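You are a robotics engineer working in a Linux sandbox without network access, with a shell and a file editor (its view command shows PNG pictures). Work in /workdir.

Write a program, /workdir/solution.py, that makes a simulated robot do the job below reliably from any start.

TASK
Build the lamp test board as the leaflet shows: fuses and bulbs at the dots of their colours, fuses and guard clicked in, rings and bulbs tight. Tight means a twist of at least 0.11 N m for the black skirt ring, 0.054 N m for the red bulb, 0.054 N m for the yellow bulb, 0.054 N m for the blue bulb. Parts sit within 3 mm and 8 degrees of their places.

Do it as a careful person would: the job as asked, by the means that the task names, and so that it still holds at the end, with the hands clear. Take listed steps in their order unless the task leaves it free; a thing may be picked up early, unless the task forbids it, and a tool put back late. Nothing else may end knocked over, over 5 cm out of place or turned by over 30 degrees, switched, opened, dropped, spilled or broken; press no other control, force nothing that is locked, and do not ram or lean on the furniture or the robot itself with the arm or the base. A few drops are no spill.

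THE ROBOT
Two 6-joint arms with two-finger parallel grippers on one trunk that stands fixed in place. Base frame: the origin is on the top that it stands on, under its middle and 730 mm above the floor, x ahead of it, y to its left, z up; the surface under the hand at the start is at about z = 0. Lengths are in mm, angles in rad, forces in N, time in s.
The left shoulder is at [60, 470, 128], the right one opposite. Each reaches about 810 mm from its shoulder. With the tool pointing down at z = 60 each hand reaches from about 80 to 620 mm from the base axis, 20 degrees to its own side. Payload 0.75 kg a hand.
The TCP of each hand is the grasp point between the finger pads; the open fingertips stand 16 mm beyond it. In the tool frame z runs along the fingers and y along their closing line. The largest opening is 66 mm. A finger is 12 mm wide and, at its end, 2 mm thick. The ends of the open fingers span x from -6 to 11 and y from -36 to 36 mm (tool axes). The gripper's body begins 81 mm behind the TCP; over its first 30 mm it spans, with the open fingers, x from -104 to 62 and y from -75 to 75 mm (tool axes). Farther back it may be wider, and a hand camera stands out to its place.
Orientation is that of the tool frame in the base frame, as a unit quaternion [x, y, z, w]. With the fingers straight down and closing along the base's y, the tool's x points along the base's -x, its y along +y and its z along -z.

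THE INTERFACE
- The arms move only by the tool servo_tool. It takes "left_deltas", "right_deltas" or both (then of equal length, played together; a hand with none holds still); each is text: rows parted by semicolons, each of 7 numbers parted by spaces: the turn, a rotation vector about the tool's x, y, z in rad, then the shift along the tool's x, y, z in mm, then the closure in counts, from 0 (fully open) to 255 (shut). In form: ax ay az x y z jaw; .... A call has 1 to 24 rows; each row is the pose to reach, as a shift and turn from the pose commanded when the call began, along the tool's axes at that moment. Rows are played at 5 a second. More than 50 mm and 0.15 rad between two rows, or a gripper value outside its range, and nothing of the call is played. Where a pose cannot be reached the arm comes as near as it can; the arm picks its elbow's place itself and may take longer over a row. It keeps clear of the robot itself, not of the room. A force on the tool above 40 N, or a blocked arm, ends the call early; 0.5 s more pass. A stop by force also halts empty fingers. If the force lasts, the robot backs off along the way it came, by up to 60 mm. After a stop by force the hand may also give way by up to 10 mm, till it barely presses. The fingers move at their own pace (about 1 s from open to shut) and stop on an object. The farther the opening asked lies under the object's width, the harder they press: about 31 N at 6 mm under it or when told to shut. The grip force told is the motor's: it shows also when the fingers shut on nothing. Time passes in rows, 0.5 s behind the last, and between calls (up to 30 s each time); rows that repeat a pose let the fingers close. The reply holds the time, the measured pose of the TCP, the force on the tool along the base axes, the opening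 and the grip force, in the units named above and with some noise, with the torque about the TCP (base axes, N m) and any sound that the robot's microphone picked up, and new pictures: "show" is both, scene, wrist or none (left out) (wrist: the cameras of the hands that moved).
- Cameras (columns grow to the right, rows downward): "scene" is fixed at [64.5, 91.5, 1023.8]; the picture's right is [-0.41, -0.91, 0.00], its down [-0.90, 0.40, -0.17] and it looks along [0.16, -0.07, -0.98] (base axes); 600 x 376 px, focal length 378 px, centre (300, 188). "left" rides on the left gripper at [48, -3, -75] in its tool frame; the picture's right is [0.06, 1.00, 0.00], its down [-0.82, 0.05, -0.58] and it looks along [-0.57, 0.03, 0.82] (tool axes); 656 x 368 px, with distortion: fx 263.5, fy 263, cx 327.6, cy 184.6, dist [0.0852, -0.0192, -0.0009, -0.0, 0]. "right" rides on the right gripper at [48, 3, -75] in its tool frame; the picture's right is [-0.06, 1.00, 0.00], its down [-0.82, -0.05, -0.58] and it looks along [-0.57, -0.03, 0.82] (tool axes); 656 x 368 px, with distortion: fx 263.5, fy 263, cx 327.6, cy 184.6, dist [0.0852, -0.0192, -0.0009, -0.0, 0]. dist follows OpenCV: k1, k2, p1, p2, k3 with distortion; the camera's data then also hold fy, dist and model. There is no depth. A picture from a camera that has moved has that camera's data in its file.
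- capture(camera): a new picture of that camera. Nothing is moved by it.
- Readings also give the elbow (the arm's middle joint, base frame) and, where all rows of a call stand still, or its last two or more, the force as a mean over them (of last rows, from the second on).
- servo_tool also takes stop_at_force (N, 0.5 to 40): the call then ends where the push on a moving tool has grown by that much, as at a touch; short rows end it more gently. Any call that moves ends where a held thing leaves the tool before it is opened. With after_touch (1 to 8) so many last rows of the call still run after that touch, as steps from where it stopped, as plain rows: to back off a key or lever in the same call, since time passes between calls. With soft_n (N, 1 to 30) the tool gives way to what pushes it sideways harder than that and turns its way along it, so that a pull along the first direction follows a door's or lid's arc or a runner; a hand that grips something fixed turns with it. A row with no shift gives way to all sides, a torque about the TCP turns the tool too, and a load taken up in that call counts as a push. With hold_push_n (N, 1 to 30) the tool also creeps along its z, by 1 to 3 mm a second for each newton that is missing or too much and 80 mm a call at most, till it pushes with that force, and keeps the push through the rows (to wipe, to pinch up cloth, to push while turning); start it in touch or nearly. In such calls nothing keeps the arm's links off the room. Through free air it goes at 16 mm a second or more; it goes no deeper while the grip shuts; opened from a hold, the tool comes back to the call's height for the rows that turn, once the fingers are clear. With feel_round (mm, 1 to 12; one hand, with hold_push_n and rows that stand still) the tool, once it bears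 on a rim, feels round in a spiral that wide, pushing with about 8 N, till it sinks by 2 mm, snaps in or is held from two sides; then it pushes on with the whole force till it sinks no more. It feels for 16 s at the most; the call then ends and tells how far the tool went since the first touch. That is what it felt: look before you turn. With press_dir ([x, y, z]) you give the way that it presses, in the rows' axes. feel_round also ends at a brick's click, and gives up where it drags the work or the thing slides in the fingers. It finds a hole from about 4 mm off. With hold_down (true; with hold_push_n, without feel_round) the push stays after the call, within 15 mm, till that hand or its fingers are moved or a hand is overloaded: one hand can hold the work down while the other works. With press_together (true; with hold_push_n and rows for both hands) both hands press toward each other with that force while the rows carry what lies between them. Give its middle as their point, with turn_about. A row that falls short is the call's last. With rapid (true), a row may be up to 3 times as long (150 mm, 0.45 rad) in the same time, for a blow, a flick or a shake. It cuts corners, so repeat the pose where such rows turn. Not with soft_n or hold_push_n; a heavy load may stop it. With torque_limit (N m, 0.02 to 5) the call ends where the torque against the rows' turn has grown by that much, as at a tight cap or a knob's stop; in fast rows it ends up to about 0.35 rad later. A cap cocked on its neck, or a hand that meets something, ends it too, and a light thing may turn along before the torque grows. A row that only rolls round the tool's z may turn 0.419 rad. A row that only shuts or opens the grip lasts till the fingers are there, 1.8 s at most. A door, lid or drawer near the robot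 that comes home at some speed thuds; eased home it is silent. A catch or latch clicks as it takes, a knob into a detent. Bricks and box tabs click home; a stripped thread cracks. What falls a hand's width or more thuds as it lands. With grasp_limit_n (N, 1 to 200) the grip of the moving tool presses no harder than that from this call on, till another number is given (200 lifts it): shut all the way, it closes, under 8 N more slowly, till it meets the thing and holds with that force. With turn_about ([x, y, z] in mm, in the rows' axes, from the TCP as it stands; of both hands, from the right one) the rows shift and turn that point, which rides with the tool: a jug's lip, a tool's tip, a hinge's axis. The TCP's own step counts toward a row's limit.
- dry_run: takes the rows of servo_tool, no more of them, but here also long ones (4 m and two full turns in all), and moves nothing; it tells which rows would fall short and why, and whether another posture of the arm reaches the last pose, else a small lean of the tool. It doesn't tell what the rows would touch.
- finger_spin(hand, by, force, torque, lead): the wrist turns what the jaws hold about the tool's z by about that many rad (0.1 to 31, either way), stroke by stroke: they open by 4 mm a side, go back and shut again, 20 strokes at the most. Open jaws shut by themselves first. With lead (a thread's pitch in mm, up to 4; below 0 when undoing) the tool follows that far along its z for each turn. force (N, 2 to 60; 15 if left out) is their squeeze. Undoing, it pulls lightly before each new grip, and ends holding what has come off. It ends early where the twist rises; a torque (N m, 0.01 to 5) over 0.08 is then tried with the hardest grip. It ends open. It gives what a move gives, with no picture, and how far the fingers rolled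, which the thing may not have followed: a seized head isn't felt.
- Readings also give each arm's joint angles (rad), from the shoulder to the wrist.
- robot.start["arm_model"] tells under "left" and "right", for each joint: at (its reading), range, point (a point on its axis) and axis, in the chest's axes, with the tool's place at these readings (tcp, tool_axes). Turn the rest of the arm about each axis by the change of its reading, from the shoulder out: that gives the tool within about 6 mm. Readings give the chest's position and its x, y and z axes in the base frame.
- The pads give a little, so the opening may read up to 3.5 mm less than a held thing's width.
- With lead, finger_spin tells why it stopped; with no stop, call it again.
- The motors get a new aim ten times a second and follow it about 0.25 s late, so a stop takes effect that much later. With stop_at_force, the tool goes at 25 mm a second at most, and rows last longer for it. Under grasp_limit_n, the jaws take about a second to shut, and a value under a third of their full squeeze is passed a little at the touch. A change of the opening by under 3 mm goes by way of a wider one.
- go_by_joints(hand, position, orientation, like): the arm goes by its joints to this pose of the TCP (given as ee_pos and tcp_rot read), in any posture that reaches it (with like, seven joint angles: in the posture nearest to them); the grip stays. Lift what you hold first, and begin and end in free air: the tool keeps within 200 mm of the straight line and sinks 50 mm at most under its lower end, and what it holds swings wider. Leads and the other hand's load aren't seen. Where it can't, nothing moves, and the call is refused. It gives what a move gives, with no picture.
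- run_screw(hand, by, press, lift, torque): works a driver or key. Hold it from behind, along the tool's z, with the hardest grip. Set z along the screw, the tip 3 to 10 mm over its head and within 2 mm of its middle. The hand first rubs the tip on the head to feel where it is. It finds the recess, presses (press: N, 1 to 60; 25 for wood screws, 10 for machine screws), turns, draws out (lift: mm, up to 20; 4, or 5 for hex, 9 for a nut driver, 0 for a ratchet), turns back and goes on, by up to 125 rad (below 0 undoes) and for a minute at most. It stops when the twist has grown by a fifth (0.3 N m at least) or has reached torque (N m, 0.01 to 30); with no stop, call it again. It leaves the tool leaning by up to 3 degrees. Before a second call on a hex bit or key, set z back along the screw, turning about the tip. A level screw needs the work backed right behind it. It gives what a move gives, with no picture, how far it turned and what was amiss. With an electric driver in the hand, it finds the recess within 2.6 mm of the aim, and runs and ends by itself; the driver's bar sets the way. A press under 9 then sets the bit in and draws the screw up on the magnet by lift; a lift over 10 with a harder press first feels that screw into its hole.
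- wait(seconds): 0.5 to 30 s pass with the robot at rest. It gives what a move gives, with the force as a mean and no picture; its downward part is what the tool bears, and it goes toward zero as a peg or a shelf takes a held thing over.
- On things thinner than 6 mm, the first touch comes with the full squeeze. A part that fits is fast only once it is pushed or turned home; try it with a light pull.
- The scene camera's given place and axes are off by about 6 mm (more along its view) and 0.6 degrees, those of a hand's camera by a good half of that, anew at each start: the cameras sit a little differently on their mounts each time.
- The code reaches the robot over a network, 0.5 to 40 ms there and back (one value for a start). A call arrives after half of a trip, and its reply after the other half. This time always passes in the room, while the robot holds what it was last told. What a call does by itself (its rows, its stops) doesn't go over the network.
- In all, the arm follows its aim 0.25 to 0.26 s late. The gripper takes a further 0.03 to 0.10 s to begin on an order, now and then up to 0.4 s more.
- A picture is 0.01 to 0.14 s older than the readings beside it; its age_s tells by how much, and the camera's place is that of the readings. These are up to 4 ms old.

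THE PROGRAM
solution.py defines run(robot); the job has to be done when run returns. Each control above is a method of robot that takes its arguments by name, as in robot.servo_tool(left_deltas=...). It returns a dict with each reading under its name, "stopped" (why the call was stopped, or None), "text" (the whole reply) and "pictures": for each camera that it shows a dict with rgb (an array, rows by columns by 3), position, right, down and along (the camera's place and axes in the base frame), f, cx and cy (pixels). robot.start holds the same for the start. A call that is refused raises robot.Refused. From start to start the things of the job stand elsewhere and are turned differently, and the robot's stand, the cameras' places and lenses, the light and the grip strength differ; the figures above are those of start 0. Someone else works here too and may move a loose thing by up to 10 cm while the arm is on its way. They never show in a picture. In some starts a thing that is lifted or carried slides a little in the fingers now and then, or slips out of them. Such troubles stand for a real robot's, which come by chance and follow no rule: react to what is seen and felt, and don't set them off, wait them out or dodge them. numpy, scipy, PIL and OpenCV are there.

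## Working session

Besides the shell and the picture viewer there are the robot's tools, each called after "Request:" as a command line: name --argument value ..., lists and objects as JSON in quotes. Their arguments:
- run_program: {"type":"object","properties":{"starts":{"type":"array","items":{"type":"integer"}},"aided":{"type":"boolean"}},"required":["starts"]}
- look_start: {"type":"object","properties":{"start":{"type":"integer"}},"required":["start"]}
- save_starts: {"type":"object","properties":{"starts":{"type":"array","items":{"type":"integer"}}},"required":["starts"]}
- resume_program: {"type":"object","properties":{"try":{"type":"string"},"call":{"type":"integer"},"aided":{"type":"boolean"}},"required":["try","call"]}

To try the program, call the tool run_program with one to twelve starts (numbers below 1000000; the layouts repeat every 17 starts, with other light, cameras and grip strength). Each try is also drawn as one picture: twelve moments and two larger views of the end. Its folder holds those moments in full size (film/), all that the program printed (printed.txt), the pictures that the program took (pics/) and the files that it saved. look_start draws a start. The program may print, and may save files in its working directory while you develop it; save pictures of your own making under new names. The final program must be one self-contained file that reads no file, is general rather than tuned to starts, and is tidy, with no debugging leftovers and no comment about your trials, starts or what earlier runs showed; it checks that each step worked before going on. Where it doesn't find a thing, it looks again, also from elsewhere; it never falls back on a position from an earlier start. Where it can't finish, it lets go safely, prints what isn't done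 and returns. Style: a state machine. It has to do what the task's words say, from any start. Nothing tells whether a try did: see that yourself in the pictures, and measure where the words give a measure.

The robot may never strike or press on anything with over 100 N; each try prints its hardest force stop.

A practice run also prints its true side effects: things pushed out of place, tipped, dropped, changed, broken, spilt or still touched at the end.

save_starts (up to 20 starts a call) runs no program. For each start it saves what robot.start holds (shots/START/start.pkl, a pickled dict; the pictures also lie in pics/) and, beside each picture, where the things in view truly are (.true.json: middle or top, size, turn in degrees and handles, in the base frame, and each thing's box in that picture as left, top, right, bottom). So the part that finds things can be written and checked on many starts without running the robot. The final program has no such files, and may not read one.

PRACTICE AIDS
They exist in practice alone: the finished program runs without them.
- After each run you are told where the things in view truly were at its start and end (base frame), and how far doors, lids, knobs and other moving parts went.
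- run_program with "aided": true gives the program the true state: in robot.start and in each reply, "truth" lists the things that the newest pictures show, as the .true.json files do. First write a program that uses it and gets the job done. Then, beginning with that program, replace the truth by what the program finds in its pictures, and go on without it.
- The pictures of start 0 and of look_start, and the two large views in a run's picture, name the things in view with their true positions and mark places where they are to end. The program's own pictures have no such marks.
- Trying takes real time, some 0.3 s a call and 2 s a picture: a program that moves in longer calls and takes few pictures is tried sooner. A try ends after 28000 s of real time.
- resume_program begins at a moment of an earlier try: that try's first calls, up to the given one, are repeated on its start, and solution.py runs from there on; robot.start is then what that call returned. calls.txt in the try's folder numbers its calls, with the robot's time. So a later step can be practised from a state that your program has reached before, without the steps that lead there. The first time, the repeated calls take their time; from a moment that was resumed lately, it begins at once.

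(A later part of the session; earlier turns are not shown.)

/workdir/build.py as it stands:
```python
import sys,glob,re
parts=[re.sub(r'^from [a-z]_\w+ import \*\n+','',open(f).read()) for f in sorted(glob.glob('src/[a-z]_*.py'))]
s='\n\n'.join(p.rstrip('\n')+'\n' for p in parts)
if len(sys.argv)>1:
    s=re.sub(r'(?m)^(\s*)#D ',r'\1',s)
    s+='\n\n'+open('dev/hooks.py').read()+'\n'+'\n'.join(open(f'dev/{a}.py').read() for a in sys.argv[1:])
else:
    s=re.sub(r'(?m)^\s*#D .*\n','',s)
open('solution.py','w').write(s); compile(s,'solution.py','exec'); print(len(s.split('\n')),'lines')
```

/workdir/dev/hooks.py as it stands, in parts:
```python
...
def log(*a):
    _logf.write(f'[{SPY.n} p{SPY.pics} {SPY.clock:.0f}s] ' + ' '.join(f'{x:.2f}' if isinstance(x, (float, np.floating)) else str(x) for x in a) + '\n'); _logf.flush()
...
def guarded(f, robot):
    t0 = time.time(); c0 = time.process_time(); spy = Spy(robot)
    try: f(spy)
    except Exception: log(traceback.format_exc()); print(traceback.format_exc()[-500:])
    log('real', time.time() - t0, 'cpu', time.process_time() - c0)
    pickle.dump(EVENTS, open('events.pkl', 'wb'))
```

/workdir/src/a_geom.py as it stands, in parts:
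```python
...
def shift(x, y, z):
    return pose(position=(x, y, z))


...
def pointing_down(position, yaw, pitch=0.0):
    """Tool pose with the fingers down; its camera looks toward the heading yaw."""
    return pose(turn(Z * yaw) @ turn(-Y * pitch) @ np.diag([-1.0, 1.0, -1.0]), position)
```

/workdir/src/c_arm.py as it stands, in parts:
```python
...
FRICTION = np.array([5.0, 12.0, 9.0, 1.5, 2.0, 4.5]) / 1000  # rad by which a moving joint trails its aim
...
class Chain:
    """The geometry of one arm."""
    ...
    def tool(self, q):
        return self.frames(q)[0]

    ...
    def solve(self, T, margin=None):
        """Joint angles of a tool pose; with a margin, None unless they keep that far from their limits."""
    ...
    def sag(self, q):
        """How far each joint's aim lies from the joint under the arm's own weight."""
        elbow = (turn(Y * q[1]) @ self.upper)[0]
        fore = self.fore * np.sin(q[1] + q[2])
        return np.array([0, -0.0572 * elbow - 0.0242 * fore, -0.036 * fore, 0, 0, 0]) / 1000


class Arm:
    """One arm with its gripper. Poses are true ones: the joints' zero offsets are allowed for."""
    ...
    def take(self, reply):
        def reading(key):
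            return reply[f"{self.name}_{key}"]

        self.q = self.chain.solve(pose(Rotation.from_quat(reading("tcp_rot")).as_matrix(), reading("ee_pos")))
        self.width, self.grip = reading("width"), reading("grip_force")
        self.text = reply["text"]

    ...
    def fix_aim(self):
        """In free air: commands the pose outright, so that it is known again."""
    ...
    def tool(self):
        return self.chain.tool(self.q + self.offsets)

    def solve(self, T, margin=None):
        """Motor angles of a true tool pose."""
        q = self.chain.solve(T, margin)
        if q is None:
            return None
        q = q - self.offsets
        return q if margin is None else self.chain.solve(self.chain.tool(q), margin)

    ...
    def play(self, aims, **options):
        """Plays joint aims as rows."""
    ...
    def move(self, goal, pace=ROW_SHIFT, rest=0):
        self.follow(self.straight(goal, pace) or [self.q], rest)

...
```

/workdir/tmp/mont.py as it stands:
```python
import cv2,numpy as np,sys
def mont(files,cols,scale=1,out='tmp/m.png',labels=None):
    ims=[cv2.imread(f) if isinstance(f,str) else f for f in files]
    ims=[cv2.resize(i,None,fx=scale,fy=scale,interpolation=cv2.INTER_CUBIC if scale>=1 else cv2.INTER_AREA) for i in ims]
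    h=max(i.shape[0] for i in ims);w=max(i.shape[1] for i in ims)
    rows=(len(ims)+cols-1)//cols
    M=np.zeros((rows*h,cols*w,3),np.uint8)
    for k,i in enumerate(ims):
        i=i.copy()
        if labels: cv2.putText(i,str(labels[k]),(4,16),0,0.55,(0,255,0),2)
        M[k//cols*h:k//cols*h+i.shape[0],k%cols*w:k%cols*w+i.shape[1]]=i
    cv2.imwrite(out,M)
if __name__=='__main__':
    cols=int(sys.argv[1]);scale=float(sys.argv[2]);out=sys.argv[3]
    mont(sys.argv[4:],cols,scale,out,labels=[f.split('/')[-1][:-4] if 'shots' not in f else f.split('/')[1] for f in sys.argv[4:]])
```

Request:
run_program --starts '[1,2,6,7,8,10,12,13,16]' --aided true

```text
start 1: the program ran to its end; ended at 166 s after 141 calls; force stops 0; side effects: none; picture: runs/005_start1/film.png
truly, at the start (base frame, mm): wooden lamp base middle [313.0, 111.0, 17.0], turned -92.0 degrees; cream holder foot middle [65.0, 220.0, 12.0], turned -9.0 degrees; brass lamp shell middle [110.0, 14.0, 13.0], turned 120.0 degrees; cream holder foot middle [149.0, 148.0, 12.0], turned -139.0 degrees; brass lamp shell middle [346.0, -82.0, 13.0], turned -23.0 degrees; cream holder foot middle [344.0, 338.0, 12.0], turned 54.0 degrees; brass lamp shell middle [465.0, -209.0, 13.0], turned -158.0 degrees; black skirt ring middle [243.0, -95.0, 14.0], turned -177.0 degrees; red bulb middle [442.0, 168.0, 41.0], turned -89.0 degrees; red fuse middle [420.0, -68.0, 14.0], turned -87.0 degrees; black skirt ring middle [327.0, -173.0, 14.0], turned -87.0 degrees; yellow bulb middle [444.0, 108.0, 41.0], turned -89.0 degrees; yellow fuse middle [414.0, 32.0, 14.0], turned -87.0 degrees; black skirt ring middle [440.0, -141.0, 14.0], turned -83.0 degrees; blue bulb middle [463.0,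 353.0, 37.0], turned -170.0 degrees; blue fuse middle [417.0, -18.0, 14.0], turned -87.0 degrees
truly, at the end (base frame, mm): wooden lamp base middle [313.0, 111.0, 17.0], turned -92.0 degrees; cream holder foot middle [65.0, 220.0, 12.0], turned -9.0 degrees; brass lamp shell middle [110.0, 14.0, 13.0], turned 120.0 degrees; cream holder foot middle [149.0, 148.0, 12.0], turned -139.0 degrees; brass lamp shell middle [346.0, -82.0, 13.0], turned -23.0 degrees; cream holder foot middle [344.0, 338.0, 12.0], turned 54.0 degrees; brass lamp shell middle [465.0, -209.0, 13.0], turned -158.0 degrees; black skirt ring middle [243.0, -95.0, 14.0], turned -177.0 degrees; red bulb middle [442.0, 168.0, 41.0], turned -89.0 degrees; red fuse middle [420.0, -68.0, 14.0], turned -87.0 degrees; black skirt ring middle [327.0, -173.0, 14.0], turned -87.0 degrees; yellow bulb middle [444.0, 108.0, 41.0], turned -89.0 degrees; yellow fuse middle [414.0, 32.0, 14.0], turned -87.0 degrees; black skirt ring middle [440.0, -141.0, 14.0], turned -83.0 degrees; blue bulb middle [463.0, 353.0, 37.0], turned -170.0 degrees; blue fuse middle [417.0, -18.0, 14.0], turned -87.0 degrees

start 2: the program ran to its end; ended at 23 s after 16 calls; force stops 0; side effects: none; picture: runs/005_start2/film.png
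truly, at the start (base frame, mm): wooden lamp base middle [255.0, -80.0, 17.0], turned -90.0 degrees; cream holder foot middle [293.0, 143.0, 12.0], turned 156.0 degrees; brass lamp shell middle [42.0, -175.0, 13.0], turned 77.0 degrees; cream holder foot middle [176.0, 274.0, 12.0], turned 107.0 degrees; brass lamp shell middle [473.0, -385.0, 13.0], turned -156.0 degrees; cream holder foot middle [353.0, 284.0, 12.0], turned -166.0 degrees; brass lamp shell middle [10.0, -114.0, 13.0], turned -101.0 degrees; black skirt ring middle [237.0, -321.0, 14.0], turned 88.0 degrees; red bulb middle [406.0, 4.0, 41.0], turned -84.0 degrees; red fuse middle [395.0, -252.0, 5.0], turned -92.0 degrees; black skirt ring middle [320.0, -291.0, 14.0], turned 12.0 degrees; yellow bulb middle [413.0, -56.0, 41.0], turned -84.0 degrees; yellow fuse middle [370.0, -125.0, 14.0], turned -90.0 degrees; black skirt ring middle [366.0, -361.0, 14.0], turned 167.0 degrees; blue bulb middle [259.0, 219.0, 37.0], turned -15.0 degrees; blue fuse middle [370.0, -175.0, 14.0], turned -90.0 degrees
truly, at the end (base frame, mm): wooden lamp base middle [255.0, -80.0, 17.0], turned -90.0 degrees; cream holder foot middle [293.0, 143.0, 12.0], turned 156.0 degrees; brass lamp shell middle [42.0, -175.0, 13.0], turned 77.0 degrees; cream holder foot middle [176.0, 274.0, 12.0], turned 107.0 degrees; brass lamp shell middle [473.0, -385.0, 13.0], turned -156.0 degrees; cream holder foot middle [353.0, 284.0, 12.0], turned -166.0 degrees; brass lamp shell middle [10.0, -114.0, 13.0], turned -101.0 degrees; black skirt ring middle [237.0, -321.0, 14.0], turned 88.0 degrees; red bulb middle [406.0, 4.0, 41.0], turned -84.0 degrees; red fuse middle [395.0, -252.0, 5.0], turned -92.0 degrees; black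 skirt ring middle [320.0, -291.0, 14.0], turned 12.0 degrees; yellow bulb middle [413.0, -56.0, 41.0], turned -84.0 degrees; yellow fuse middle [370.0, -125.0, 14.0], turned -90.0 degrees; black skirt ring middle [366.0, -361.0, 14.0], turned 167.0 degrees; blue bulb middle [259.0, 219.0, 37.0], turned -15.0 degrees; blue fuse middle [370.0, -175.0, 14.0], turned -90.0 degrees
elf.play(aims + aims[-1:] * rest)
    ~~~~~~~~~^^^^^^^^^^^^^^^^^^^^^^^^^
  File "solution.py", line 617, in play
    q0=a.q; f(aims,**kw); event('play',arm=a.name,q0=q0,q=a.q,aim=a.aim,aims=aims)
            ~^^^^^^^^^^^
  File "solution.py", line 481, in play
    raise Trouble(f"the {self.name} arm stopped: {reply['stopped']}")
<run_path>.Trouble: the left arm stopped: stopped in row 6 (left hand): the arm was blocked (upper arm on something outside); the commanded pose is now the measured one

start 6: the program ran to its end; ended at 171 s after 147 calls; force stops 0; side effects: none; picture: runs/005_start6/film.png
truly, at the start (base frame, mm): wooden lamp base middle [208.0, 84.0, 17.0], turned 95.0 degrees; cream holder foot middle [133.0, 345.0, 12.0], turned 97.0 degrees; brass lamp shell middle [54.0, -217.0, 13.0], turned 19.0 degrees; cream holder foot middle [340.0, 382.0, 12.0], turned 165.0 degrees; brass lamp shell middle [109.0, -286.0, 13.0], turned -21.0 degrees; cream holder foot middle [394.0, 299.0, 12.0], turned -82.0 degrees; brass lamp shell middle [420.0, -299.0, 13.0], turned 151.0 degrees; black skirt ring middle [168.0, -121.0, 14.0], turned -47.0 degrees; red bulb middle [334.0, 166.0, 41.0], turned -88.0 degrees; red fuse middle [278.0, -233.0, 5.0], turned 26.0 degrees; black skirt ring middle [190.0, -210.0, 14.0], turned -97.0 degrees; yellow bulb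 middle [336.0, 106.0, 41.0], turned -88.0 degrees; yellow fuse middle [357.0, -2.0, 5.0], turned -103.0 degrees; black skirt ring middle [342.0, -251.0, 14.0], turned -72.0 degrees; blue bulb middle [332.0, 226.0, 41.0], turned -88.0 degrees; blue fuse middle [321.0, -27.0, 14.0], turned -92.0 degrees
truly, at the end (base frame, mm): wooden lamp base middle [208.0, 84.0, 17.0], turned 95.0 degrees; cream holder foot middle [133.0, 345.0, 12.0], turned 97.0 degrees; brass lamp shell middle [54.0, -217.0, 13.0], turned 19.0 degrees; cream holder foot middle [340.0, 382.0, 12.0], turned 165.0 degrees; brass lamp shell middle [109.0, -286.0, 13.0], turned -21.0 degrees; cream holder foot middle [394.0, 299.0, 12.0], turned -82.0 degrees; brass lamp shell middle [420.0, -299.0, 13.0], turned 151.0 degrees; black skirt ring middle [168.0, -121.0, 14.0], turned -47.0 degrees; red bulb middle [334.0, 166.0, 41.0], turned -88.0 degrees; red fuse middle [278.0, -233.0, 5.0], turned 26.0 degrees; black skirt ring middle [190.0, -210.0, 14.0], turned -97.0 degrees; yellow bulb middle [336.0, 106.0, 41.0], turned -88.0 degrees; yellow fuse middle [357.0, -2.0, 5.0], turned -103.0 degrees; black skirt ring middle [342.0, -251.0, 14.0], turned -72.0 degrees; blue bulb middle [332.0, 226.0, 41.0], turned -88.0 degrees; blue fuse middle [321.0, -27.0, 14.0], turned -92.0 degrees

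start 7: the program ran to its end; ended at 165 s after 135 calls; force stops 0; side effects: none; picture: runs/005_start7/film.png
truly, at the start (base frame, mm): wooden lamp base middle [103.0, 227.0, 17.0], turned -70.0 degrees; cream holder foot middle [208.0, -17.0, 12.0], turned 120.0 degrees; brass lamp shell middle [218.0, -240.0, 13.0], turned 133.0 degrees; cream holder foot middle [299.0, 301.0, 12.0], turned -177.0 degrees; brass lamp shell middle [214.0, -126.0, 13.0], turned -40.0 degrees; cream holder foot middle [403.0, 296.0, 12.0], turned 143.0 degrees; brass lamp shell middle [413.0, -318.0, 13.0], turned 158.0 degrees; black skirt ring middle [305.0, -305.0, 14.0], turned -14.0 degrees; red bulb middle [360.0, 87.0, 41.0], turned -71.0 degrees; red fuse middle [278.0, -162.0, 14.0], turned -120.0 degrees; black skirt ring middle [340.0, -232.0, 14.0], turned -102.0 degrees; yellow bulb middle [380.0, 31.0, 41.0], turned -71.0 degrees; yellow fuse middle [340.0, -55.0, 12.0], turned 70.0 degrees; black skirt ring middle [487.0, -281.0, 14.0], turned -2.0 degrees; blue bulb middle [337.0, 208.0, 20.0], turned 12.0 degrees; blue fuse middle [304.0, -119.0, 14.0], turned -120.0 degrees
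truly, at the end (base frame, mm): wooden lamp base middle [103.0, 227.0, 17.0], turned -70.0 degrees; cream holder foot middle [208.0, -17.0, 12.0], turned 120.0 degrees; brass lamp shell middle [218.0, -240.0, 13.0], turned 133.0 degrees; cream holder foot middle [299.0, 301.0, 12.0], turned -177.0 degrees; brass lamp shell middle [214.0, -126.0, 13.0], turned -40.0 degrees; cream holder foot middle [403.0, 296.0, 12.0], turned 143.0 degrees; brass lamp shell middle [413.0, -318.0, 13.0], turned 158.0 degrees; black skirt ring middle [305.0, -305.0, 14.0], turned -14.0 degrees; red bulb middle [360.0, 87.0, 41.0], turned -71.0 degrees; red fuse middle [278.0, -162.0, 14.0], turned -120.0 degrees; black skirt ring middle [340.0, -232.0, 14.0], turned -102.0 degrees; yellow bulb middle [380.0, 31.0, 41.0], turned -71.0 degrees; yellow fuse middle [340.0, -55.0, 12.0], turned 70.0 degrees; black skirt ring middle [487.0, -281.0, 14.0], turned -2.0 degrees; blue bulb middle [337.0, 208.0, 20.0], turned 12.0 degrees; blue fuse middle [304.0, -119.0, 14.0], turned -120.0 degrees

start 8: the program ran to its end; ended at 24 s after 16 calls; force stops 0; side effects: none; picture: runs/005_start8/film.png
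truly, at the start (base frame, mm): wooden lamp base middle [257.0, -131.0, 17.0], turned -90.0 degrees; cream holder foot middle [117.0, -56.0, 12.0], turned 5.0 degrees; brass lamp shell middle [363.0, -284.0, 13.0], turned -143.0 degrees; cream holder foot middle [197.0, 184.0, 12.0], turned 166.0 degrees; brass lamp shell middle [80.0, -299.0, 13.0], turned -166.0 degrees; cream holder foot middle [398.0, 146.0, 12.0], turned 128.0 degrees; brass lamp shell middle [147.0, -159.0, 13.0], turned -18.0 degrees; black skirt ring middle [63.0, -174.0, 14.0], turned -41.0 degrees; red bulb middle [302.0, 124.0, 41.0], turned -83.0 degrees; red fuse middle [368.0, -184.0, 14.0], turned -100.0 degrees; black skirt ring middle [282.0, -333.0, 14.0], turned -40.0 degrees; yellow bulb middle [310.0, 65.0, 41.0], turned -83.0 degrees; yellow fuse middle [385.0, -85.0, 14.0], turned -100.0 degrees; black skirt ring middle [359.0, -357.0, 14.0], turned 174.0 degrees; blue bulb middle [294.0, 184.0, 41.0], turned -83.0 degrees; blue fuse middle [376.0, -135.0, 14.0], turned -100.0 degrees
truly, at the end (base frame, mm): wooden lamp base middle [257.0, -131.0, 17.0], turned -90.0 degrees; cream holder foot middle [117.0, -56.0, 12.0], turned 5.0 degrees; brass lamp shell middle [363.0, -284.0, 13.0], turned -143.0 degrees; cream holder foot middle [197.0, 184.0, 12.0], turned 166.0 degrees; brass lamp shell middle [80.0, -299.0, 13.0], turned -166.0 degrees; cream holder foot middle [398.0, 146.0, 12.0], turned 128.0 degrees; brass lamp shell middle [147.0, -159.0, 13.0], turned -18.0 degrees; black skirt ring middle [63.0, -174.0, 14.0], turned -41.0 degrees; red bulb middle [302.0, 124.0, 41.0], turned -83.0 degrees; red fuse middle [368.0, -184.0, 14.0], turned -100.0 degrees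; black skirt ring middle [282.0, -333.0, 14.0], turned -40.0 degrees; yellow bulb middle [310.0, 65.0, 41.0], turned -83.0 degrees; yellow fuse middle [385.0, -85.0, 14.0], turned -100.0 degrees; black skirt ring middle [359.0, -357.0, 14.0], turned 174.0 degrees; blue bulb middle [294.0, 184.0, 41.0], turned -83.0 degrees; blue fuse middle [376.0, -135.0, 14.0], turned -100.0 degrees
elf.play(aims + aims[-1:] * rest)
    ~~~~~~~~~^^^^^^^^^^^^^^^^^^^^^^^^^
  File "solution.py", line 617, in play
    q0=a.q; f(aims,**kw); event('play',arm=a.name,q0=q0,q=a.q,aim=a.aim,aims=aims)
            ~^^^^^^^^^^^
  File "solution.py", line 481, in play
    raise Trouble(f"the {self.name} arm stopped: {reply['stopped']}")
<run_path>.Trouble: the left arm stopped: stopped in row 7 (left hand): the arm was blocked (upper arm on something outside); the commanded pose is now the measured one

start 10: the program ran to its end; ended at 186 s after 159 calls; force stops 0; side effects: none; picture: runs/005_start10/film.png
truly, at the start (base frame, mm): wooden lamp base middle [289.0, -15.0, 17.0], turned -90.0 degrees; cream holder foot middle [432.0, 267.0, 12.0], turned 18.0 degrees; brass lamp shell middle [170.0, -99.0, 13.0], turned -125.0 degrees; cream holder foot middle [315.0, 196.0, 12.0], turned -44.0 degrees; brass lamp shell middle [470.0, -261.0, 13.0], turned 56.0 degrees; brass lamp shell middle [489.0, 104.0, 13.0], turned 116.0 degrees; red bulb middle [421.0, 65.0, 41.0], turned -92.0 degrees; red fuse middle [416.0, -201.0, 14.0], turned -92.0 degrees; black skirt ring middle [288.0, -279.0, 14.0], turned -62.0 degrees; yellow bulb middle [419.0, 5.0, 41.0], turned -92.0 degrees; yellow fuse middle [419.0, -101.0, 14.0], turned -92.0 degrees; black skirt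 ring middle [396.0, -301.0, 14.0], turned 0.0 degrees; blue bulb middle [423.0, 125.0, 41.0], turned -92.0 degrees; blue fuse middle [418.0, -151.0, 14.0], turned -92.0 degrees; clear fuse guard middle [488.0, -125.0, 11.0], turned -83.0 degrees; fuse rest middle [418.0, -151.0, 7.0], turned -92.0 degrees
truly, at the end (base frame, mm): wooden lamp base middle [289.0, -15.0, 17.0], turned -90.0 degrees; cream holder foot middle [432.0, 267.0, 12.0], turned 18.0 degrees; brass lamp shell middle [170.0, -99.0, 13.0], turned -125.0 degrees; cream holder foot middle [315.0, 196.0, 12.0], turned -44.0 degrees; brass lamp shell middle [470.0, -261.0, 13.0], turned 56.0 degrees; cream holder foot middle [252.0, 315.0, 12.0], turned -117.0 degrees; brass lamp shell middle [489.0, 104.0, 13.0], turned 116.0 degrees; black skirt ring middle [88.0, -211.0, 14.0], turned -116.0 degrees; red bulb middle [421.0, 65.0, 41.0], turned -92.0 degrees; red fuse middle [416.0, -201.0, 14.0], turned -92.0 degrees; black skirt ring middle [288.0, -279.0, 14.0], turned -62.0 degrees; yellow bulb middle [419.0, 5.0, 41.0], turned -92.0 degrees; yellow fuse middle [419.0, -101.0, 14.0], turned -92.0 degrees; black skirt ring middle [396.0, -301.0, 14.0], turned 0.0 degrees; blue bulb middle [423.0, 125.0, 41.0], turned -92.0 degrees; blue fuse middle [418.0, -151.0, 14.0], turned -92.0 degrees

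start 12: the program ran to its end; ended at 165 s after 135 calls; force stops 0; side effects: none; picture: runs/005_start12/film.png
truly, at the start (base frame, mm): wooden lamp base middle [243.0, 89.0, 17.0], turned 51.0 degrees; cream holder foot middle [207.0, 310.0, 12.0], turned 79.0 degrees; brass lamp shell middle [162.0, -250.0, 13.0], turned 177.0 degrees; cream holder foot middle [385.0, 349.0, 12.0], turned 76.0 degrees; brass lamp shell middle [521.0, -252.0, 13.0], turned -22.0 degrees; cream holder foot middle [505.0, 302.0, 12.0], turned 59.0 degrees; brass lamp shell middle [436.0, -220.0, 13.0], turned 154.0 degrees; black skirt ring middle [174.0, -169.0, 14.0], turned 8.0 degrees; red bulb middle [466.0, 142.0, 41.0], turned -98.0 degrees; red fuse middle [434.0, -133.0, 14.0], turned -93.0 degrees; black skirt ring middle [276.0, -255.0, 14.0], turned -100.0 degrees; yellow bulb middle [458.0, 82.0, 41.0], turned -98.0 degrees; yellow fuse middle [440.0, -33.0, 14.0], turned -93.0 degrees; black skirt ring middle [339.0, -147.0, 14.0], turned -134.0 degrees; blue bulb middle [475.0, 201.0, 41.0], turned -98.0 degrees; blue fuse middle [437.0, -83.0, 14.0], turned -93.0 degrees
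truly, at the end (base frame, mm): wooden lamp base middle [243.0, 89.0, 17.0], turned 51.0 degrees; cream holder foot middle [207.0, 310.0, 12.0], turned 79.0 degrees; brass lamp shell middle [162.0, -250.0, 13.0], turned 177.0 degrees; cream holder foot middle [385.0, 349.0, 12.0], turned 76.0 degrees; brass lamp shell middle [521.0, -252.0, 13.0], turned -22.0 degrees; cream holder foot middle [505.0, 302.0, 12.0], turned 59.0 degrees; brass lamp shell middle [436.0, -220.0, 13.0], turned 154.0 degrees; black skirt ring middle [174.0, -169.0, 14.0], turned 8.0 degrees; red bulb middle [466.0, 142.0, 41.0], turned -98.0 degrees; red fuse middle [434.0, -133.0, 14.0], turned -93.0 degrees; black skirt ring middle [276.0, -255.0, 14.0], turned -100.0 degrees; yellow bulb middle [458.0, 82.0, 41.0], turned -98.0 degrees; yellow fuse middle [440.0, -33.0, 14.0], turned -93.0 degrees; black skirt ring middle [339.0, -147.0, 14.0], turned -134.0 degrees; blue bulb middle [475.0, 201.0, 41.0], turned -98.0 degrees; blue fuse middle [437.0, -83.0, 14.0], turned -93.0 degrees

start 13: the program ran to its end; ended at 174 s after 149 calls; force stops 0; side effects: none; picture: runs/005_start13/film.png
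truly, at the start (base frame, mm): wooden lamp base middle [157.0, 62.0, 17.0], turned -96.0 degrees; cream holder foot middle [-2.0, 247.0, 12.0], turned 55.0 degrees; brass lamp shell middle [371.0, -202.0, 13.0], turned -44.0 degrees; cream holder foot middle [346.0, 334.0, 12.0], turned 82.0 degrees; brass lamp shell middle [133.0, -265.0, 13.0], turned -138.0 degrees; cream holder foot middle [204.0, 322.0, 12.0], turned -140.0 degrees; brass lamp shell middle [282.0, -191.0, 13.0], turned 140.0 degrees; black skirt ring middle [65.0, -211.0, 14.0], turned 95.0 degrees; red bulb middle [295.0, 145.0, 41.0], turned -91.0 degrees; red fuse middle [271.0, -113.0, 14.0], turned -88.0 degrees; black skirt ring middle [137.0, -197.0, 14.0], turned 75.0 degrees; yellow bulb middle [294.0, 85.0, 41.0], turned -91.0 degrees; yellow fuse middle [289.0, 15.0, 5.0], turned -101.0 degrees; black skirt ring middle [202.0, -245.0, 14.0], turned -88.0 degrees; blue bulb middle [300.0, 249.0, 37.0], turned 81.0 degrees; blue fuse middle [270.0, -63.0, 14.0], turned -88.0 degrees
truly, at the end (base frame, mm): wooden lamp base middle [157.0, 62.0, 17.0], turned -96.0 degrees; cream holder foot middle [-2.0, 247.0, 12.0], turned 55.0 degrees; brass lamp shell middle [371.0, -202.0, 13.0], turned -44.0 degrees; cream holder foot middle [346.0, 334.0, 12.0], turned 82.0 degrees; brass lamp shell middle [133.0, -265.0, 13.0], turned -138.0 degrees; cream holder foot middle [204.0, 322.0, 12.0], turned -140.0 degrees; brass lamp shell middle [282.0, -191.0, 13.0], turned 140.0 degrees; black skirt ring middle [65.0, -211.0, 14.0], turned 95.0 degrees; red bulb middle [295.0, 145.0, 41.0], turned -91.0 degrees; red fuse middle [271.0, -113.0, 14.0], turned -88.0 degrees; black skirt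 ring middle [137.0, -197.0, 14.0], turned 75.0 degrees; yellow bulb middle [294.0, 85.0, 41.0], turned -91.0 degrees; yellow fuse middle [289.0, 15.0, 5.0], turned -101.0 degrees; black skirt ring middle [202.0, -245.0, 14.0], turned -88.0 degrees; blue bulb middle [300.0, 249.0, 37.0], turned 81.0 degrees; blue fuse middle [270.0, -63.0, 14.0], turned -88.0 degrees

start 16: the program ran to its end; ended at 184 s after 160 calls; force stops 0; side effects: none; picture: runs/005_start16/film.png
truly, at the start (base frame, mm): wooden lamp base middle [307.0, 59.0, 17.0], turned -87.0 degrees; cream holder foot middle [435.0, 419.0, 12.0], turned 57.0 degrees; brass lamp shell middle [169.0, 137.0, 13.0], turned -84.0 degrees; cream holder foot middle [500.0, 207.0, 12.0], turned -95.0 degrees; brass lamp shell middle [76.0, -241.0, 13.0], turned 88.0 degrees; cream holder foot middle [323.0, 363.0, 12.0], turned 178.0 degrees; brass lamp shell middle [378.0, -218.0, 13.0], turned 152.0 degrees; black skirt ring middle [222.0, -172.0, 14.0], turned 157.0 degrees; red bulb middle [423.0, 222.0, 41.0], turned -89.0 degrees; red fuse middle [443.0, -41.0, 14.0], turned -85.0 degrees; black skirt ring middle [303.0, -136.0, 14.0], turned -100.0 degrees; yellow bulb middle [424.0, 162.0, 41.0], turned -89.0 degrees; yellow fuse middle [435.0, 59.0, 14.0], turned -85.0 degrees; black skirt ring middle [432.0, -118.0, 14.0], turned -88.0 degrees; blue bulb middle [422.0, 282.0, 41.0], turned -89.0 degrees; blue fuse middle [439.0, 9.0, 14.0], turned -85.0 degrees
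truly, at the end (base frame, mm): wooden lamp base middle [307.0, 59.0, 17.0], turned -87.0 degrees; cream holder foot middle [435.0, 419.0, 12.0], turned 57.0 degrees; brass lamp shell middle [169.0, 137.0, 13.0], turned -84.0 degrees; cream holder foot middle [500.0, 207.0, 12.0], turned -95.0 degrees; brass lamp shell middle [76.0, -241.0, 13.0], turned 88.0 degrees; cream holder foot middle [323.0, 363.0, 12.0], turned 178.0 degrees; brass lamp shell middle [378.0, -218.0, 13.0], turned 152.0 degrees; black skirt ring middle [222.0, -172.0, 14.0], turned 157.0 degrees; red bulb middle [423.0, 222.0, 41.0], turned -89.0 degrees; red fuse middle [443.0, -41.0, 14.0], turned -85.0 degrees; black skirt ring middle [303.0, -136.0, 14.0], turned -100.0 degrees; yellow bulb middle [424.0, 162.0, 41.0], turned -89.0 degrees; yellow fuse middle [435.0, 59.0, 14.0], turned -85.0 degrees; black skirt ring middle [432.0, -118.0, 14.0], turned -88.0 degrees; blue bulb middle [422.0, 282.0, 41.0], turned -89.0 degrees; blue fuse middle [439.0, 9.0, 14.0], turned -85.0 degrees
```

```bash
cd /workdir; cat runs/005_start1/log.txt | cut -c1-220
```

```text
[1 p0 1s] fixed True [-0.   -0.02 -0.01  0.   -0.    0.  ]
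[2 p0 2s] fixed True [-0.   -0.02 -0.01 -0.   -0.   -0.  ]
[5 p1 8s] [0.23 0.13 1.44 0.08 1.91 0.24]
[7 p2 10s] [0.69 0.57 0.78 0.25 2.06 0.78]
[9 p3 13s] [0.96 0.19 1.36 0.29 1.79 0.99]
[11 p4 15s] [ 1.39 -0.12  1.72  0.04  1.8   0.17]
[13 p5 19s] [ 0.67 -0.32  1.94  0.11  1.85  0.34]
[21 p6 28s] left 170 2 [ 0.2  0.3 -0.7] [-0.   0.5  1.1] [-0.   0.   0.3] [0.5 0.  1.4] [0.4 0.8 0.2] [-0.   -0.23  0.24]
[29 p6 38s] left 250 3 [-0.6 -1.   2.5] [0.4 0.1 1.9] [-0.2 -0.1  0.9] [-0.6  0.3  1.7] [-0.3 -0.6  1. ] [-0.12  0.23 -0.15]
[36 p6 45s] left 330 2 [1.4 0.5 2.3] [ 0.5  0.1 -0.2] [-0.3  0.   0.7] [-0.7  0.3 -1.7] [-0.7  0.1  0.6] [-0.07 -0.22 -0.05]
[47 p6 57s] left 400 6 [1.3 0.6 0.8] [-0.4 -0.5  0.1] [0.1 0.1 2. ] [-1.7  0.4 -2.2] [-0.1 -0.1  0. ] [-0.16 -0.    0.07]
[52 p6 66s] left 470 0 [-0.3 -0.4  0.1] [ 0.3  0.1 -0.5] [ 0.3  0.1 -0.5] [-0.  -0.1 -0.3] [-0.1  0.2  0.2] [0.1  0.13 0.04]
[64 p6 79s] left 530 7 [-0.5 -1.9 -0.7] [ 0.4 -0.4  3.4] [-0.5 -0.  -3.7] [ 1.1 -0.1  0.6] [ 0.2 -0.  -0. ] [-0.23 -0.11  0.04]
[65 p6 80s] skip 580
[66 p6 85s] [0.23 0.13 1.44 0.08 1.91 0.24]
[68 p7 87s] [0.69 0.57 0.78 0.25 2.06 0.78]
[70 p8 90s] [0.96 0.19 1.36 0.29 1.79 0.99]
[72 p9 92s] [ 1.39 -0.12  1.72  0.04  1.8   0.17]
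[74 p10 95s] [ 0.67 -0.32  1.94  0.11  1.85  0.34]
[81 p11 104s] right 170 1 [-0.7 -0.1 -2.1] [1.2 0.2 0.9] [-0.2 -0.   1.4] [-0.1  0.3  0. ] [-0.1 -0.   1.4] [ 0.36 -0.06  0.27]
[93 p11 117s] right 250 7 [-1.4  0.2  1.3] [-0.5 -0.2 -1.3] [-0.5 -0.   1.2] [-0.2 -1.2 -2. ] [-0.2 -0.1  2. ] [ 0.57 -0.07 -0.22]
[105 p11 128s] right 330 7 [0.5 0.5 3.2] [-0.1 -0.6  1.3] [-0.6 -0.6  2.9] [ 0.4 -0.5 -0.5] [0.2 0.2 0.7] [-0.    0.    0.31]
[115 p11 138s] right 400 5 [2. 0. 1.] [0.9 0.6 0.2] [ 0.1 -0.2 -0.7] [-1.  -0.8  0.4] [0.5 0.3 0. ] [ 0.01 -0.16  0.26]
[127 p11 149s] right 470 7 [0.9 0.  1.4] [-1.9  1.2 -1.2] [-0.2 -1.6 -1.9] [ 1.2 -0.4 -0.7] [-0.1  0.3 -0.4] [ 0.06 -0.1   0.04]
[139 p11 160s] right 530 7 [3.5 0.1 0.1] [ 0.3 -0.3  3.5] [ 1.8  0.8 -4.3] [-0.2  0.  -1.4] [-0.4 -0.2 -0.5] [-0.07  0.09 -0.03]
[140 p11 162s] skip 580
[141 p11 166s] real 155.80 cpu 0.59
```

```bash
cd /workdir
grep -v '^ ' runs/005_start2/log.txt | cut -c1-150 | sed -n '6,9p'; python3 - <<'E'
import pickle,numpy as np,sys
sys.path.insert(0,'tmp')
from mont import *
np.set_printoptions(precision=2,suppress=True,linewidth=200)
for s in (2,8):
    E=pickle.load(open(f'runs/005_start{s}/events.pkl','rb')); e=[e for e in E if e['kind']=='play'][-1]; print(e['n'],e['q'])
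import glob
mont([sorted(glob.glob(f'runs/005_start{s}/film/*'))[-1] for s in (2,8)],2,1,'tmp/a.png')
E
```

```text
[11 p4 14s] [ 1.39 -0.12  1.72  0.04  1.8   0.17]
[13 p5 18s] [ 0.67 -0.32  1.94  0.11  1.86  0.34]
[16 p6 22s]   > servo_tool the left upper arm leant on something, up to 85 N | hardest press of base, trunk or arm so far: 83 N | stops so far: 1 | st
[16 p6 22s] Traceback (most recent call last):
14 [ 0.68 -0.32  1.94  0.11  1.86  0.34]
14 [ 0.67 -0.32  1.94  0.12  1.85  0.34]
```

View /workdir/tmp/a.png

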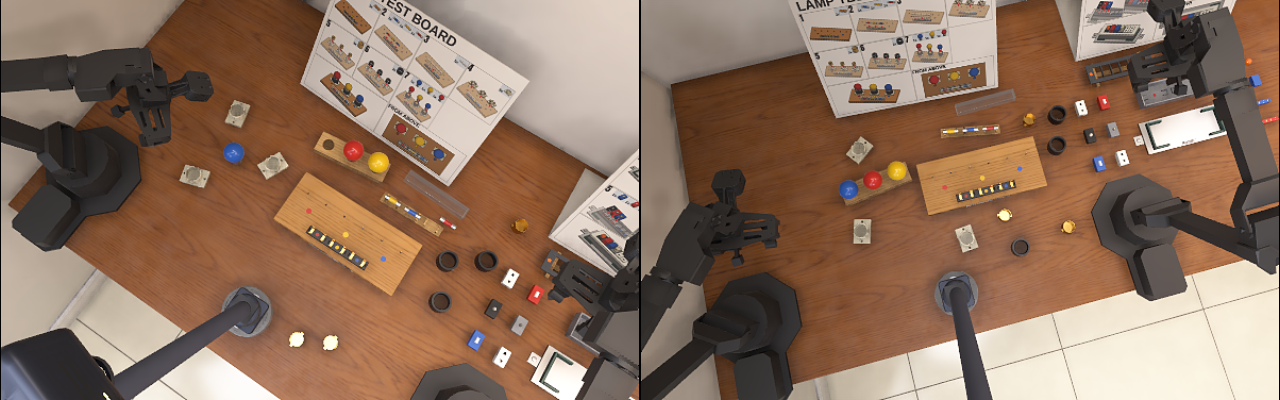

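```bash
cd /workdir
python3 - <<'E'
import pickle,numpy as np,sys
sys.path[:0]=['tmp','src']
from d_fingers import *
np.set_printoptions(precision=1,suppress=True,linewidth=200)
E=pickle.load(open(f'runs/005_start1/events.pkl','rb')); st=E[0]['start']
C={h:Chain(st['arm_model'][h],st['chest position']) for h in('left','right')}
prev=None
for e in E:
    if e['kind']=='play':
        if 117<=e['n']<=138: print(e['n'],len(e['aims']),'daim',(e['aim']-prev)*1e3,'dq',(e['q']-e['q0'])*1e3,'lead',(e['aim']-e['q']-C[e['arm']].sag(e['q']))*1e3)
        prev=e['aim']
for s in (1,6,7,10,12,13,16):
  E=pickle.load(open(f'runs/005_start{s}/events.pkl','rb'))
  for h in C:
    out=''
    for j in range(6):
        R=[e for e in E if e['kind']=='play' and e['arm']==h and 0.004<abs((e['q']-e['q0'])[j])<0.08]
        sg=np.array([np.sign((e['q']-e['q0'])[j]) for e in R]); sag=np.array([C[h].sag(e['q'])[j]*1e3 for e in R]); b=np.array([(e['aim']-e['q'])[j]*1e3 for e in R])
        if len(R)<5: continue
        A=np.c_[sg*0+1,sg] if j!=1 else np.c_[sg*0+1,sg,sag,sag*sg]
        x=np.linalg.lstsq(A,b,rcond=None)[0]; out+=f' j{j+1} {x.round(2).tolist()} {np.std(A@x-b):.1f}'
    if s in(1,6,7): print(s,h,out)
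E
```

```text
117 8 daim [-105.4  260.1 -331.2   -2.8   87.8  428. ] dq [ -92.7  242.5 -332.2  -10.3   89.2  423.4] lead [ -9.    9.4 -11.1   3.4   3.3   2. ]
118 3 daim [ -4.6  15.9  90.7   7.3 -95.3  -7.7] dq [ -8.2  17.5  64.7   4.4 -81.8   1.5] lead [ -5.3   8.   14.7   6.3 -10.2  -7.1]
119 1 daim [ 13.1 -20.1   6.9   3.   -8.3  -3.2] dq [ -0.9   0.3  11.5   9.5 -15.4 -10. ] lead [  8.7 -12.3  10.1  -0.3  -3.1  -0.3]
120 1 daim [  4.3  -2.1 -22.2  -7.4  11.7  10.9] dq [ 9.  -0.5 -6.4 -9.5 10.5  8.1] lead [  4.  -13.9  -5.7   1.8  -1.9   2.4]
121 1 daim [ 0.   0.   0.  -7.9 -1.1  1.5] dq [ 0.3 -0.7 -0.5 -3.4 -1.7  1. ] lead [  3.7 -13.1  -5.2  -2.7  -1.4   2.9]
122 1 daim [ 0.   0.   0.  -5.2  1.3  1. ] dq [ 0.9 -0.2 -0.3 -2.6 -0.6  1.4] lead [  2.8 -12.9  -4.9  -5.3   0.5   2.6]
123 1 daim [ 0.   0.   0.  -4.7  2.3  0.9] dq [  0.3  -1.5   1.9 -10.2   1.5   2.2] lead [  2.5 -11.4  -6.8   0.2   1.2   1.2]
124 1 daim [ 0.   0.   0.   4.9 -1.6 -0.9] dq [ 1.5  0.3 -1.2  0.   0.9  1.5] lead [  1.1 -11.7  -5.6   5.1  -1.3  -1.2]
125 1 daim [ 0.   0.   0.   1.3 -1.  -0.3] dq [-0.4  0.3 -3.9  6.1 -3.1 -1.6] lead [  1.5 -12.   -1.6   0.3   0.8   0.2]
126 2 daim [-12.8  26.8  28.8  14.2 -21.   -9.9] dq [ -4.8   4.1  17.9  14.  -14.5  -7.5] lead [-6.5 10.7  9.2  0.5 -5.6 -2.2]
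127 2 daim [ -2.2   5.   14.1  -2.6 -21.    7.6] dq [ -3.1   5.5  12.7   0.  -18.2   1.3] lead [-5.6 10.3 10.6 -2.  -8.4  4.1]
128 4 daim [  10.7  -48.7 -140.8   -0.7  159.     0.3] dq [  -0.3  -25.3 -121.5   -1.1  149.5    2.7] lead [  5.4 -13.3  -8.4  -1.6   1.1   1.8]
129 5 daim [ 114.   278.6 -411.4    3.3  149.7 -103.2] dq [ 119.2  249.1 -395.2    4.9  142.   -93.8] lead [  0.2  19.4 -24.5  -3.2   8.9  -7.6]
130 3 daim [  -8.5    6.2  120.5   -4.3 -105.7   -3.7] dq [ -3.4  13.4  87.7  -4.1 -95.1  -6.5] lead [-4.9 12.4  8.3 -3.4 -1.7 -4.8]
131 1 daim [ -0.6 -29.5   0.6  -0.4   0.3  11.3] dq [-0.8 -1.8  8.9 -1.9 -6.3 -0.7] lead [ -4.7 -15.3  -0.   -2.    4.9   7.2]
132 1 daim [  2.1  -4.9 -15.9   4.7   6.2   3.3] dq [ 0.9 -2.6 -9.5  0.  12.   5.2] lead [ -3.5 -17.7  -6.5   2.7  -0.9   5.3]
133 1 daim [ 0.   0.   0.  -0.5 -4.5  0. ] dq [ 0.  -5.8 -6.8  2.5 -7.9  1.2] lead [ -3.5 -12.    0.3  -0.3   2.4   4.1]
134 1 daim [ 0.   0.   0.  -3.  10.6  0.1] dq [-0.4 -1.3  1.2  0.4  6.4  1.1] lead [ -3.1 -10.7  -0.9  -3.7   6.6   3.1]
135 1 daim [ 0.   0.   0.  -2.3  3.   0.1] dq [ 0.2 -2.4  6.3 -8.2 -2.7  3.2] lead [-3.3 -8.3 -7.2  2.1 12.3 -0. ]
136 1 daim [ 0.   0.   0.   5.4 -0.8 -0.2] dq [-0.3  1.2 -2.5  2.6  2.4 -0.4] lead [-3.  -9.5 -4.7  4.9  9.2  0.2]
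137 1 daim [ 0.   0.   0.   3.6 -0.6 -0.1] dq [-0.6 -1.3  0.9 11.2  6.6 -0.9] lead [-2.4 -8.3 -5.6 -2.6  2.   1. ]
138 2 daim [  5.3  26.5  33.2  -6.9 -33.3 -10.9] dq [  1.1   7.   17.4  -9.7 -26.9  -1.5] lead [ 1.9 11.4 10.3  0.2 -4.4 -8.4]
1 left  j2 [-5.58, 7.45, 0.42, 0.07] 5.4 j3 [-7.46, 3.62] 3.4 j4 [0.16, 1.4] 2.1 j5 [1.72, 1.0] 3.4 j6 [-1.16, 3.12] 1.3
1 right  j1 [0.07, 4.25] 1.6 j2 [-3.24, 4.65, 0.88, -0.35] 2.1 j3 [-8.24, 6.41] 4.8 j4 [0.6, -0.08] 2.6 j5 [-0.5, 1.94] 3.5 j6 [-1.01, 1.18] 3.5
6 left  j1 [-2.05, 3.86] 1.9 j2 [-5.25, 3.84, 0.88, -0.44] 2.2 j3 [-0.05, -0.05] 2.1 j4 [1.16, 0.6] 2.4 j5 [-2.51, 1.92] 2.9 j6 [-1.71, 0.17] 2.5
6 right  j2 [-3.85, 5.21, 0.9, -0.4] 2.4 j3 [-8.18, 6.63] 2.8 j4 [0.61, 0.46] 2.3 j5 [-0.34, 0.25] 2.8 j6 [-0.44, 3.32] 4.8
7 left  j1 [1.01, 3.21] 1.9 j2 [-6.97, 5.42, 0.68, -0.38] 2.5 j3 [-12.52, 10.04] 6.1 j4 [1.91, 1.24] 2.7 j5 [-0.74, 1.67] 3.4 j6 [2.09, 1.14] 4.7
7 right  j1 [0.43, 4.15] 2.3 j2 [-4.77, 6.07, 0.99, -0.32] 2.1 j3 [-8.86, 6.46] 2.7 j4 [0.39, 2.16] 2.5 j5 [0.25, 1.14] 2.8 j6 [-0.54, 5.42] 4.5
```

```bash
cd /workdir; cat > dev/t2.py <<'E'
def main(robot):
    a=Arm(robot,'right'); b=Arm(robot,'left'); b.move(pointing_down([330,380,240],0)); a.fix_aim()
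    np.set_printoptions(precision=1)
    def st(tag): log(tag,(a.aim-a.q-a.chain.sag(a.q))*1e3,a.tool[:3,3]-T[:3,3])
    def wait(n):
        for i in range(n): a.take(robot.wait(seconds=0.5)); st(' w')
    T=pointing_down([300,-30,150],0); a.move(T); st('big'); wait(3)
    for i in range(2): a.play([a.aim]); st(' zero')
    T=shift(0,0,-30)@T; a.move(T); st('down30'); wait(2)
    for i in range(2): a.play([a.aim]); st(' zero')
    a.play([a.q+a.chain.sag(a.q)]); st('centre'); wait(2)
    for j in (3,4):
        for d in (2,2,2,2,-2,-2,-2,-2):
            a.play([a.aim+np.eye(6)[j]*d/1000]*2); st(f'j{j+1} {d}')
    wait(2)
    for k in range(6):
        T=shift([0,2,0,0,0,-1][k],[0,0,2,0,0,-1][k],[0,0,0,-2,-6,0][k])@T; q=a.solve(T); c=q+a.chain.sag(q)
        amp=FRICTION*[1,1,-1,1,1,1]
        a.play([c+amp*g*(-1)**i for i,g in enumerate(np.linspace(1.7,0.5,8)) for _ in range(2)]+[c]); st('shake'); wait(1)
    for k in range(6):
        T=shift(0,0,-4)@T; q=a.solve(T); d=q-a.solve(shift(0,0,4)@T)
        lead=np.sign(d)*FRICTION*(abs(d)>1e-3)*(k==0)
        a.play([a.aim+lead+d*s for s in (.25,.5,.75,1,1)]); st('slow')
    wait(2)
def run(robot): guarded(main,robot)
E
python3 build.py t2
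```

```text
636 lines
```

Request:
run_program --starts '[1]'

```text
start 1: the program ran to its end; ended at 75 s after 54 calls; force stops 0; side effects: none; picture: runs/006_start1/film.png
truly, at the start (base frame, mm): wooden lamp base middle [313.0, 111.0, 17.0], turned -92.0 degrees; cream holder foot middle [65.0, 220.0, 12.0], turned -9.0 degrees; brass lamp shell middle [110.0, 14.0, 13.0], turned 120.0 degrees; cream holder foot middle [149.0, 148.0, 12.0], turned -139.0 degrees; brass lamp shell middle [346.0, -82.0, 13.0], turned -23.0 degrees; cream holder foot middle [344.0, 338.0, 12.0], turned 54.0 degrees; brass lamp shell middle [465.0, -209.0, 13.0], turned -158.0 degrees; black skirt ring middle [243.0, -95.0, 14.0], turned -177.0 degrees; red bulb middle [442.0, 168.0, 41.0], turned -89.0 degrees; red fuse middle [420.0, -68.0, 14.0], turned -87.0 degrees; black skirt ring middle [327.0, -173.0, 14.0], turned -87.0 degrees; yellow bulb middle [444.0, 108.0, 41.0], turned -89.0 degrees; yellow fuse middle [414.0, 32.0, 14.0], turned -87.0 degrees; black skirt ring middle [440.0, -141.0, 14.0], turned -83.0 degrees; blue bulb middle [463.0, 353.0, 37.0], turned -170.0 degrees; blue fuse middle [417.0, -18.0, 14.0], turned -87.0 degrees
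truly, at the end (base frame, mm): wooden lamp base middle [313.0, 111.0, 17.0], turned -92.0 degrees; cream holder foot middle [65.0, 220.0, 12.0], turned -9.0 degrees; brass lamp shell middle [110.0, 14.0, 13.0], turned 120.0 degrees; cream holder foot middle [149.0, 148.0, 12.0], turned -139.0 degrees; brass lamp shell middle [346.0, -82.0, 13.0], turned -23.0 degrees; cream holder foot middle [344.0, 338.0, 12.0], turned 54.0 degrees; brass lamp shell middle [465.0, -209.0, 13.0], turned -158.0 degrees; black skirt ring middle [243.0, -95.0, 14.0], turned -177.0 degrees; red bulb middle [442.0, 168.0, 41.0], turned -89.0 degrees; red fuse middle [420.0, -68.0, 14.0], turned -87.0 degrees; black skirt ring middle [327.0, -173.0, 14.0], turned -87.0 degrees; yellow bulb middle [444.0, 108.0, 41.0], turned -89.0 degrees; yellow fuse middle [414.0, 32.0, 14.0], turned -87.0 degrees; black skirt ring middle [440.0, -141.0, 14.0], turned -83.0 degrees; blue bulb middle [463.0, 353.0, 37.0], turned -170.0 degrees; blue fuse middle [417.0, -18.0, 14.0], turned -87.0 degrees
```

```bash
cd /workdir; cat runs/006_start1/log.txt | cut -d' ' -f4- | tr -s ' '
```

```text
big [ 4.6 16. -14.9 -1.4 4.1 2.2] [-0.1 -0.5 0.8]
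 w [ 4.4 15.3 -14.3 -1.4 4.2 2. ] [-0.1 -0.3 0.6]
 w [ 4.2 14.6 -12.7 -1.4 3.4 1.8] [-0.1 -0.1 0.7]
 w [ 4.5 15.7 -14.6 -2.4 5.9 2.1] [-0.1 -0. 0.7]
 zero [ 4.5 15.7 -14. -2.4 5.3 2.1] [-0.1 0. 0.9]
 zero [ 3.7 16.1 -14.4 -0.6 6.2 1.3] [-0.1 0.1 1. ]
down30 [-3. 12. 7.5 -2.1 1.1 -3.7] [-1. -0.1 -1.9]
 w [-3.2 10.8 8.5 -1.1 -0.5 -4.1] [-1. -0.2 -2.2]
 w [-3.7 11.7 6.7 -1.1 0.4 -4.6] [-1.3 -0.3 -2.3]
 zero [-3.7 11.6 6.2 -1.1 1. -4.6] [-1.3 -0.3 -2.5]
 zero [-3.6 11.9 5.4 -1.1 1.6 -4.5] [-1.3 -0.4 -2.6]
centre [ 1. -3.1 3.9 -1. 1. 1.1] [-0.5 0.4 -3. ]
 w [ 0.8 -2.8 3.8 -1. 0.8 1. ] [-0.6 0.4 -2.9]
 w [ 0.9 -2.5 3.2 -1. 1. 1.1] [-0.6 0.3 -2.9]
j4 2 [ 0.9 -2. 2.3 1. 1.4 1. ] [-0.7 0.2 -2.9]
j4 2 [ 0.9 -2. 2.3 3. 1.4 1. ] [-0.7 0.2 -2.9]
j4 2 [ 0.2 -1.2 1.3 0.5 1.5 0.8] [-1.9 0.6 -2.8]
j4 2 [ 0.1 -1.5 1.9 2.5 1.2 0.7] [-1.9 0.7 -2.8]
j4 -2 [ 0.2 -0.3 -0.2 0.5 2.1 0.9] [-2. 0.4 -2.8]
j4 -2 [ 0.1 -0.6 0.6 -1.5 1.5 0.8] [-2. 0.5 -2.7]
j4 -2 [-0.3 -1. 1.7 -2.5 -0.9 0.3] [-2.1 0.3 -2.6]
j4 -2 [-0.1 -1.2 2.1 -4.5 -1. 0.4] [-2. 0.3 -2.6]
j5 2 [ 0.2 -1.1 1.5 -2.6 -2.1 0.5] [-1.9 -0.6 -2.7]
j5 2 [ 0.2 -1.1 1.5 -2.6 -0.1 0.5] [-1.9 -0.6 -2.7]
j5 2 [ 0.2 -1.1 1.5 -2.6 1.9 0.5] [-1.9 -0.6 -2.7]
j5 2 [-0.1 -0.4 0.3 -1.8 7.1 0.1] [-1.7 -0.3 -2.7]
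j5 -2 [-0. -0.1 -0.3 -1.8 5.4 0.2] [-1.7 -0.4 -2.7]
j5 -2 [-0.6 -1.3 1.5 -0.8 1.1 -0.5] [-1.8 -0.4 -2.8]
j5 -2 [-0.5 -0.9 0.9 -0.8 -0.7 -0.4] [-1.8 -0.5 -2.8]
j5 -2 [ 0.1 -2.8 4.8 -2.7 -1.1 0.5] [-1.3 0.6 -2.6]
 w [ 0.2 -2.5 4.2 -2.7 -0.9 0.6] [-1.3 0.5 -2.6]
 w [ 0.3 -2.1 3.6 -2.7 -0.7 0.7] [-1.3 0.4 -2.6]
shake [-0.6 0.2 -0.6 0.8 3.2 -2.7] [ 0.1 0.5 -0.1]
 w [-0.6 0.2 -0.4 0.8 2.9 -2.7] [0.1 0.5 0. ]
shake [-1.2 -5.5 2.3 -1. 5. -5.1] [-0. 1.7 -2.1]
 w [-1.2 -5.5 2.3 -1. 5. -5.1] [-0. 1.7 -2.1]
shake [ 0. -2.7 1.9 0. 0.8 -4. ] [ 0.3 0.5 -0.8]
 w [ 0. -2.7 1.9 0. 0.8 -4. ] [ 0.3 0.5 -0.8]
shake [-0.6 -1. -0.9 -1.8 1. -0.4] [-0.6 0.3 -0.8]
 w [-0.6 -1. -0.7 -1.8 0.7 -2.4] [-0.6 0.3 -0.7]
shake [-0.1 -2.6 -4. -1.5 -3.3 -3.9] [-1.1 -1.3 -2.5]
 w [-0. -3. -2.6 -1.5 -4.2 -3.8] [-1. -1.2 -2.3]
shake [ 1.5 -2.9 -0.2 -2.7 3.8 5.9] [ 0.5 0.5 -1.5]
 w [ 1.5 -2.8 0.1 -2.7 3.5 5.9] [ 0.5 0.5 -1.4]
slow [ 1.2 10.6 3. -0.8 2.7 5.3] [ 0.1 -0.7 -2.5]
slow [ 0.8 12.8 4.9 0. 1.3 4.8] [ 0.2 -0.5 -0.8]
slow [ 0.7 10.6 8. 0. 0.4 4.7] [ 0.4 -0. -1. ]
slow [0.1 8.8 5.4 0.2 0.3 4. ] [-0.2 -0.5 -2.7]
slow [ 0.8 11.2 8.1 0. -0.3 4.8] [ 0.4 -0.1 -0.7]
slow [ 0.6 9.6 10.3 0. -0.8 4.6] [ 0.5 0.3 -0.9]
 w [0.5 9.8 8.8 0. 0.4 4.5] [ 0.4 0.2 -1.2]
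 w [ 0.6 10. 7.8 0. 1.2 4.6] [ 0.4 0.1 -1.4]
real 52.55 cpu 0.20
```

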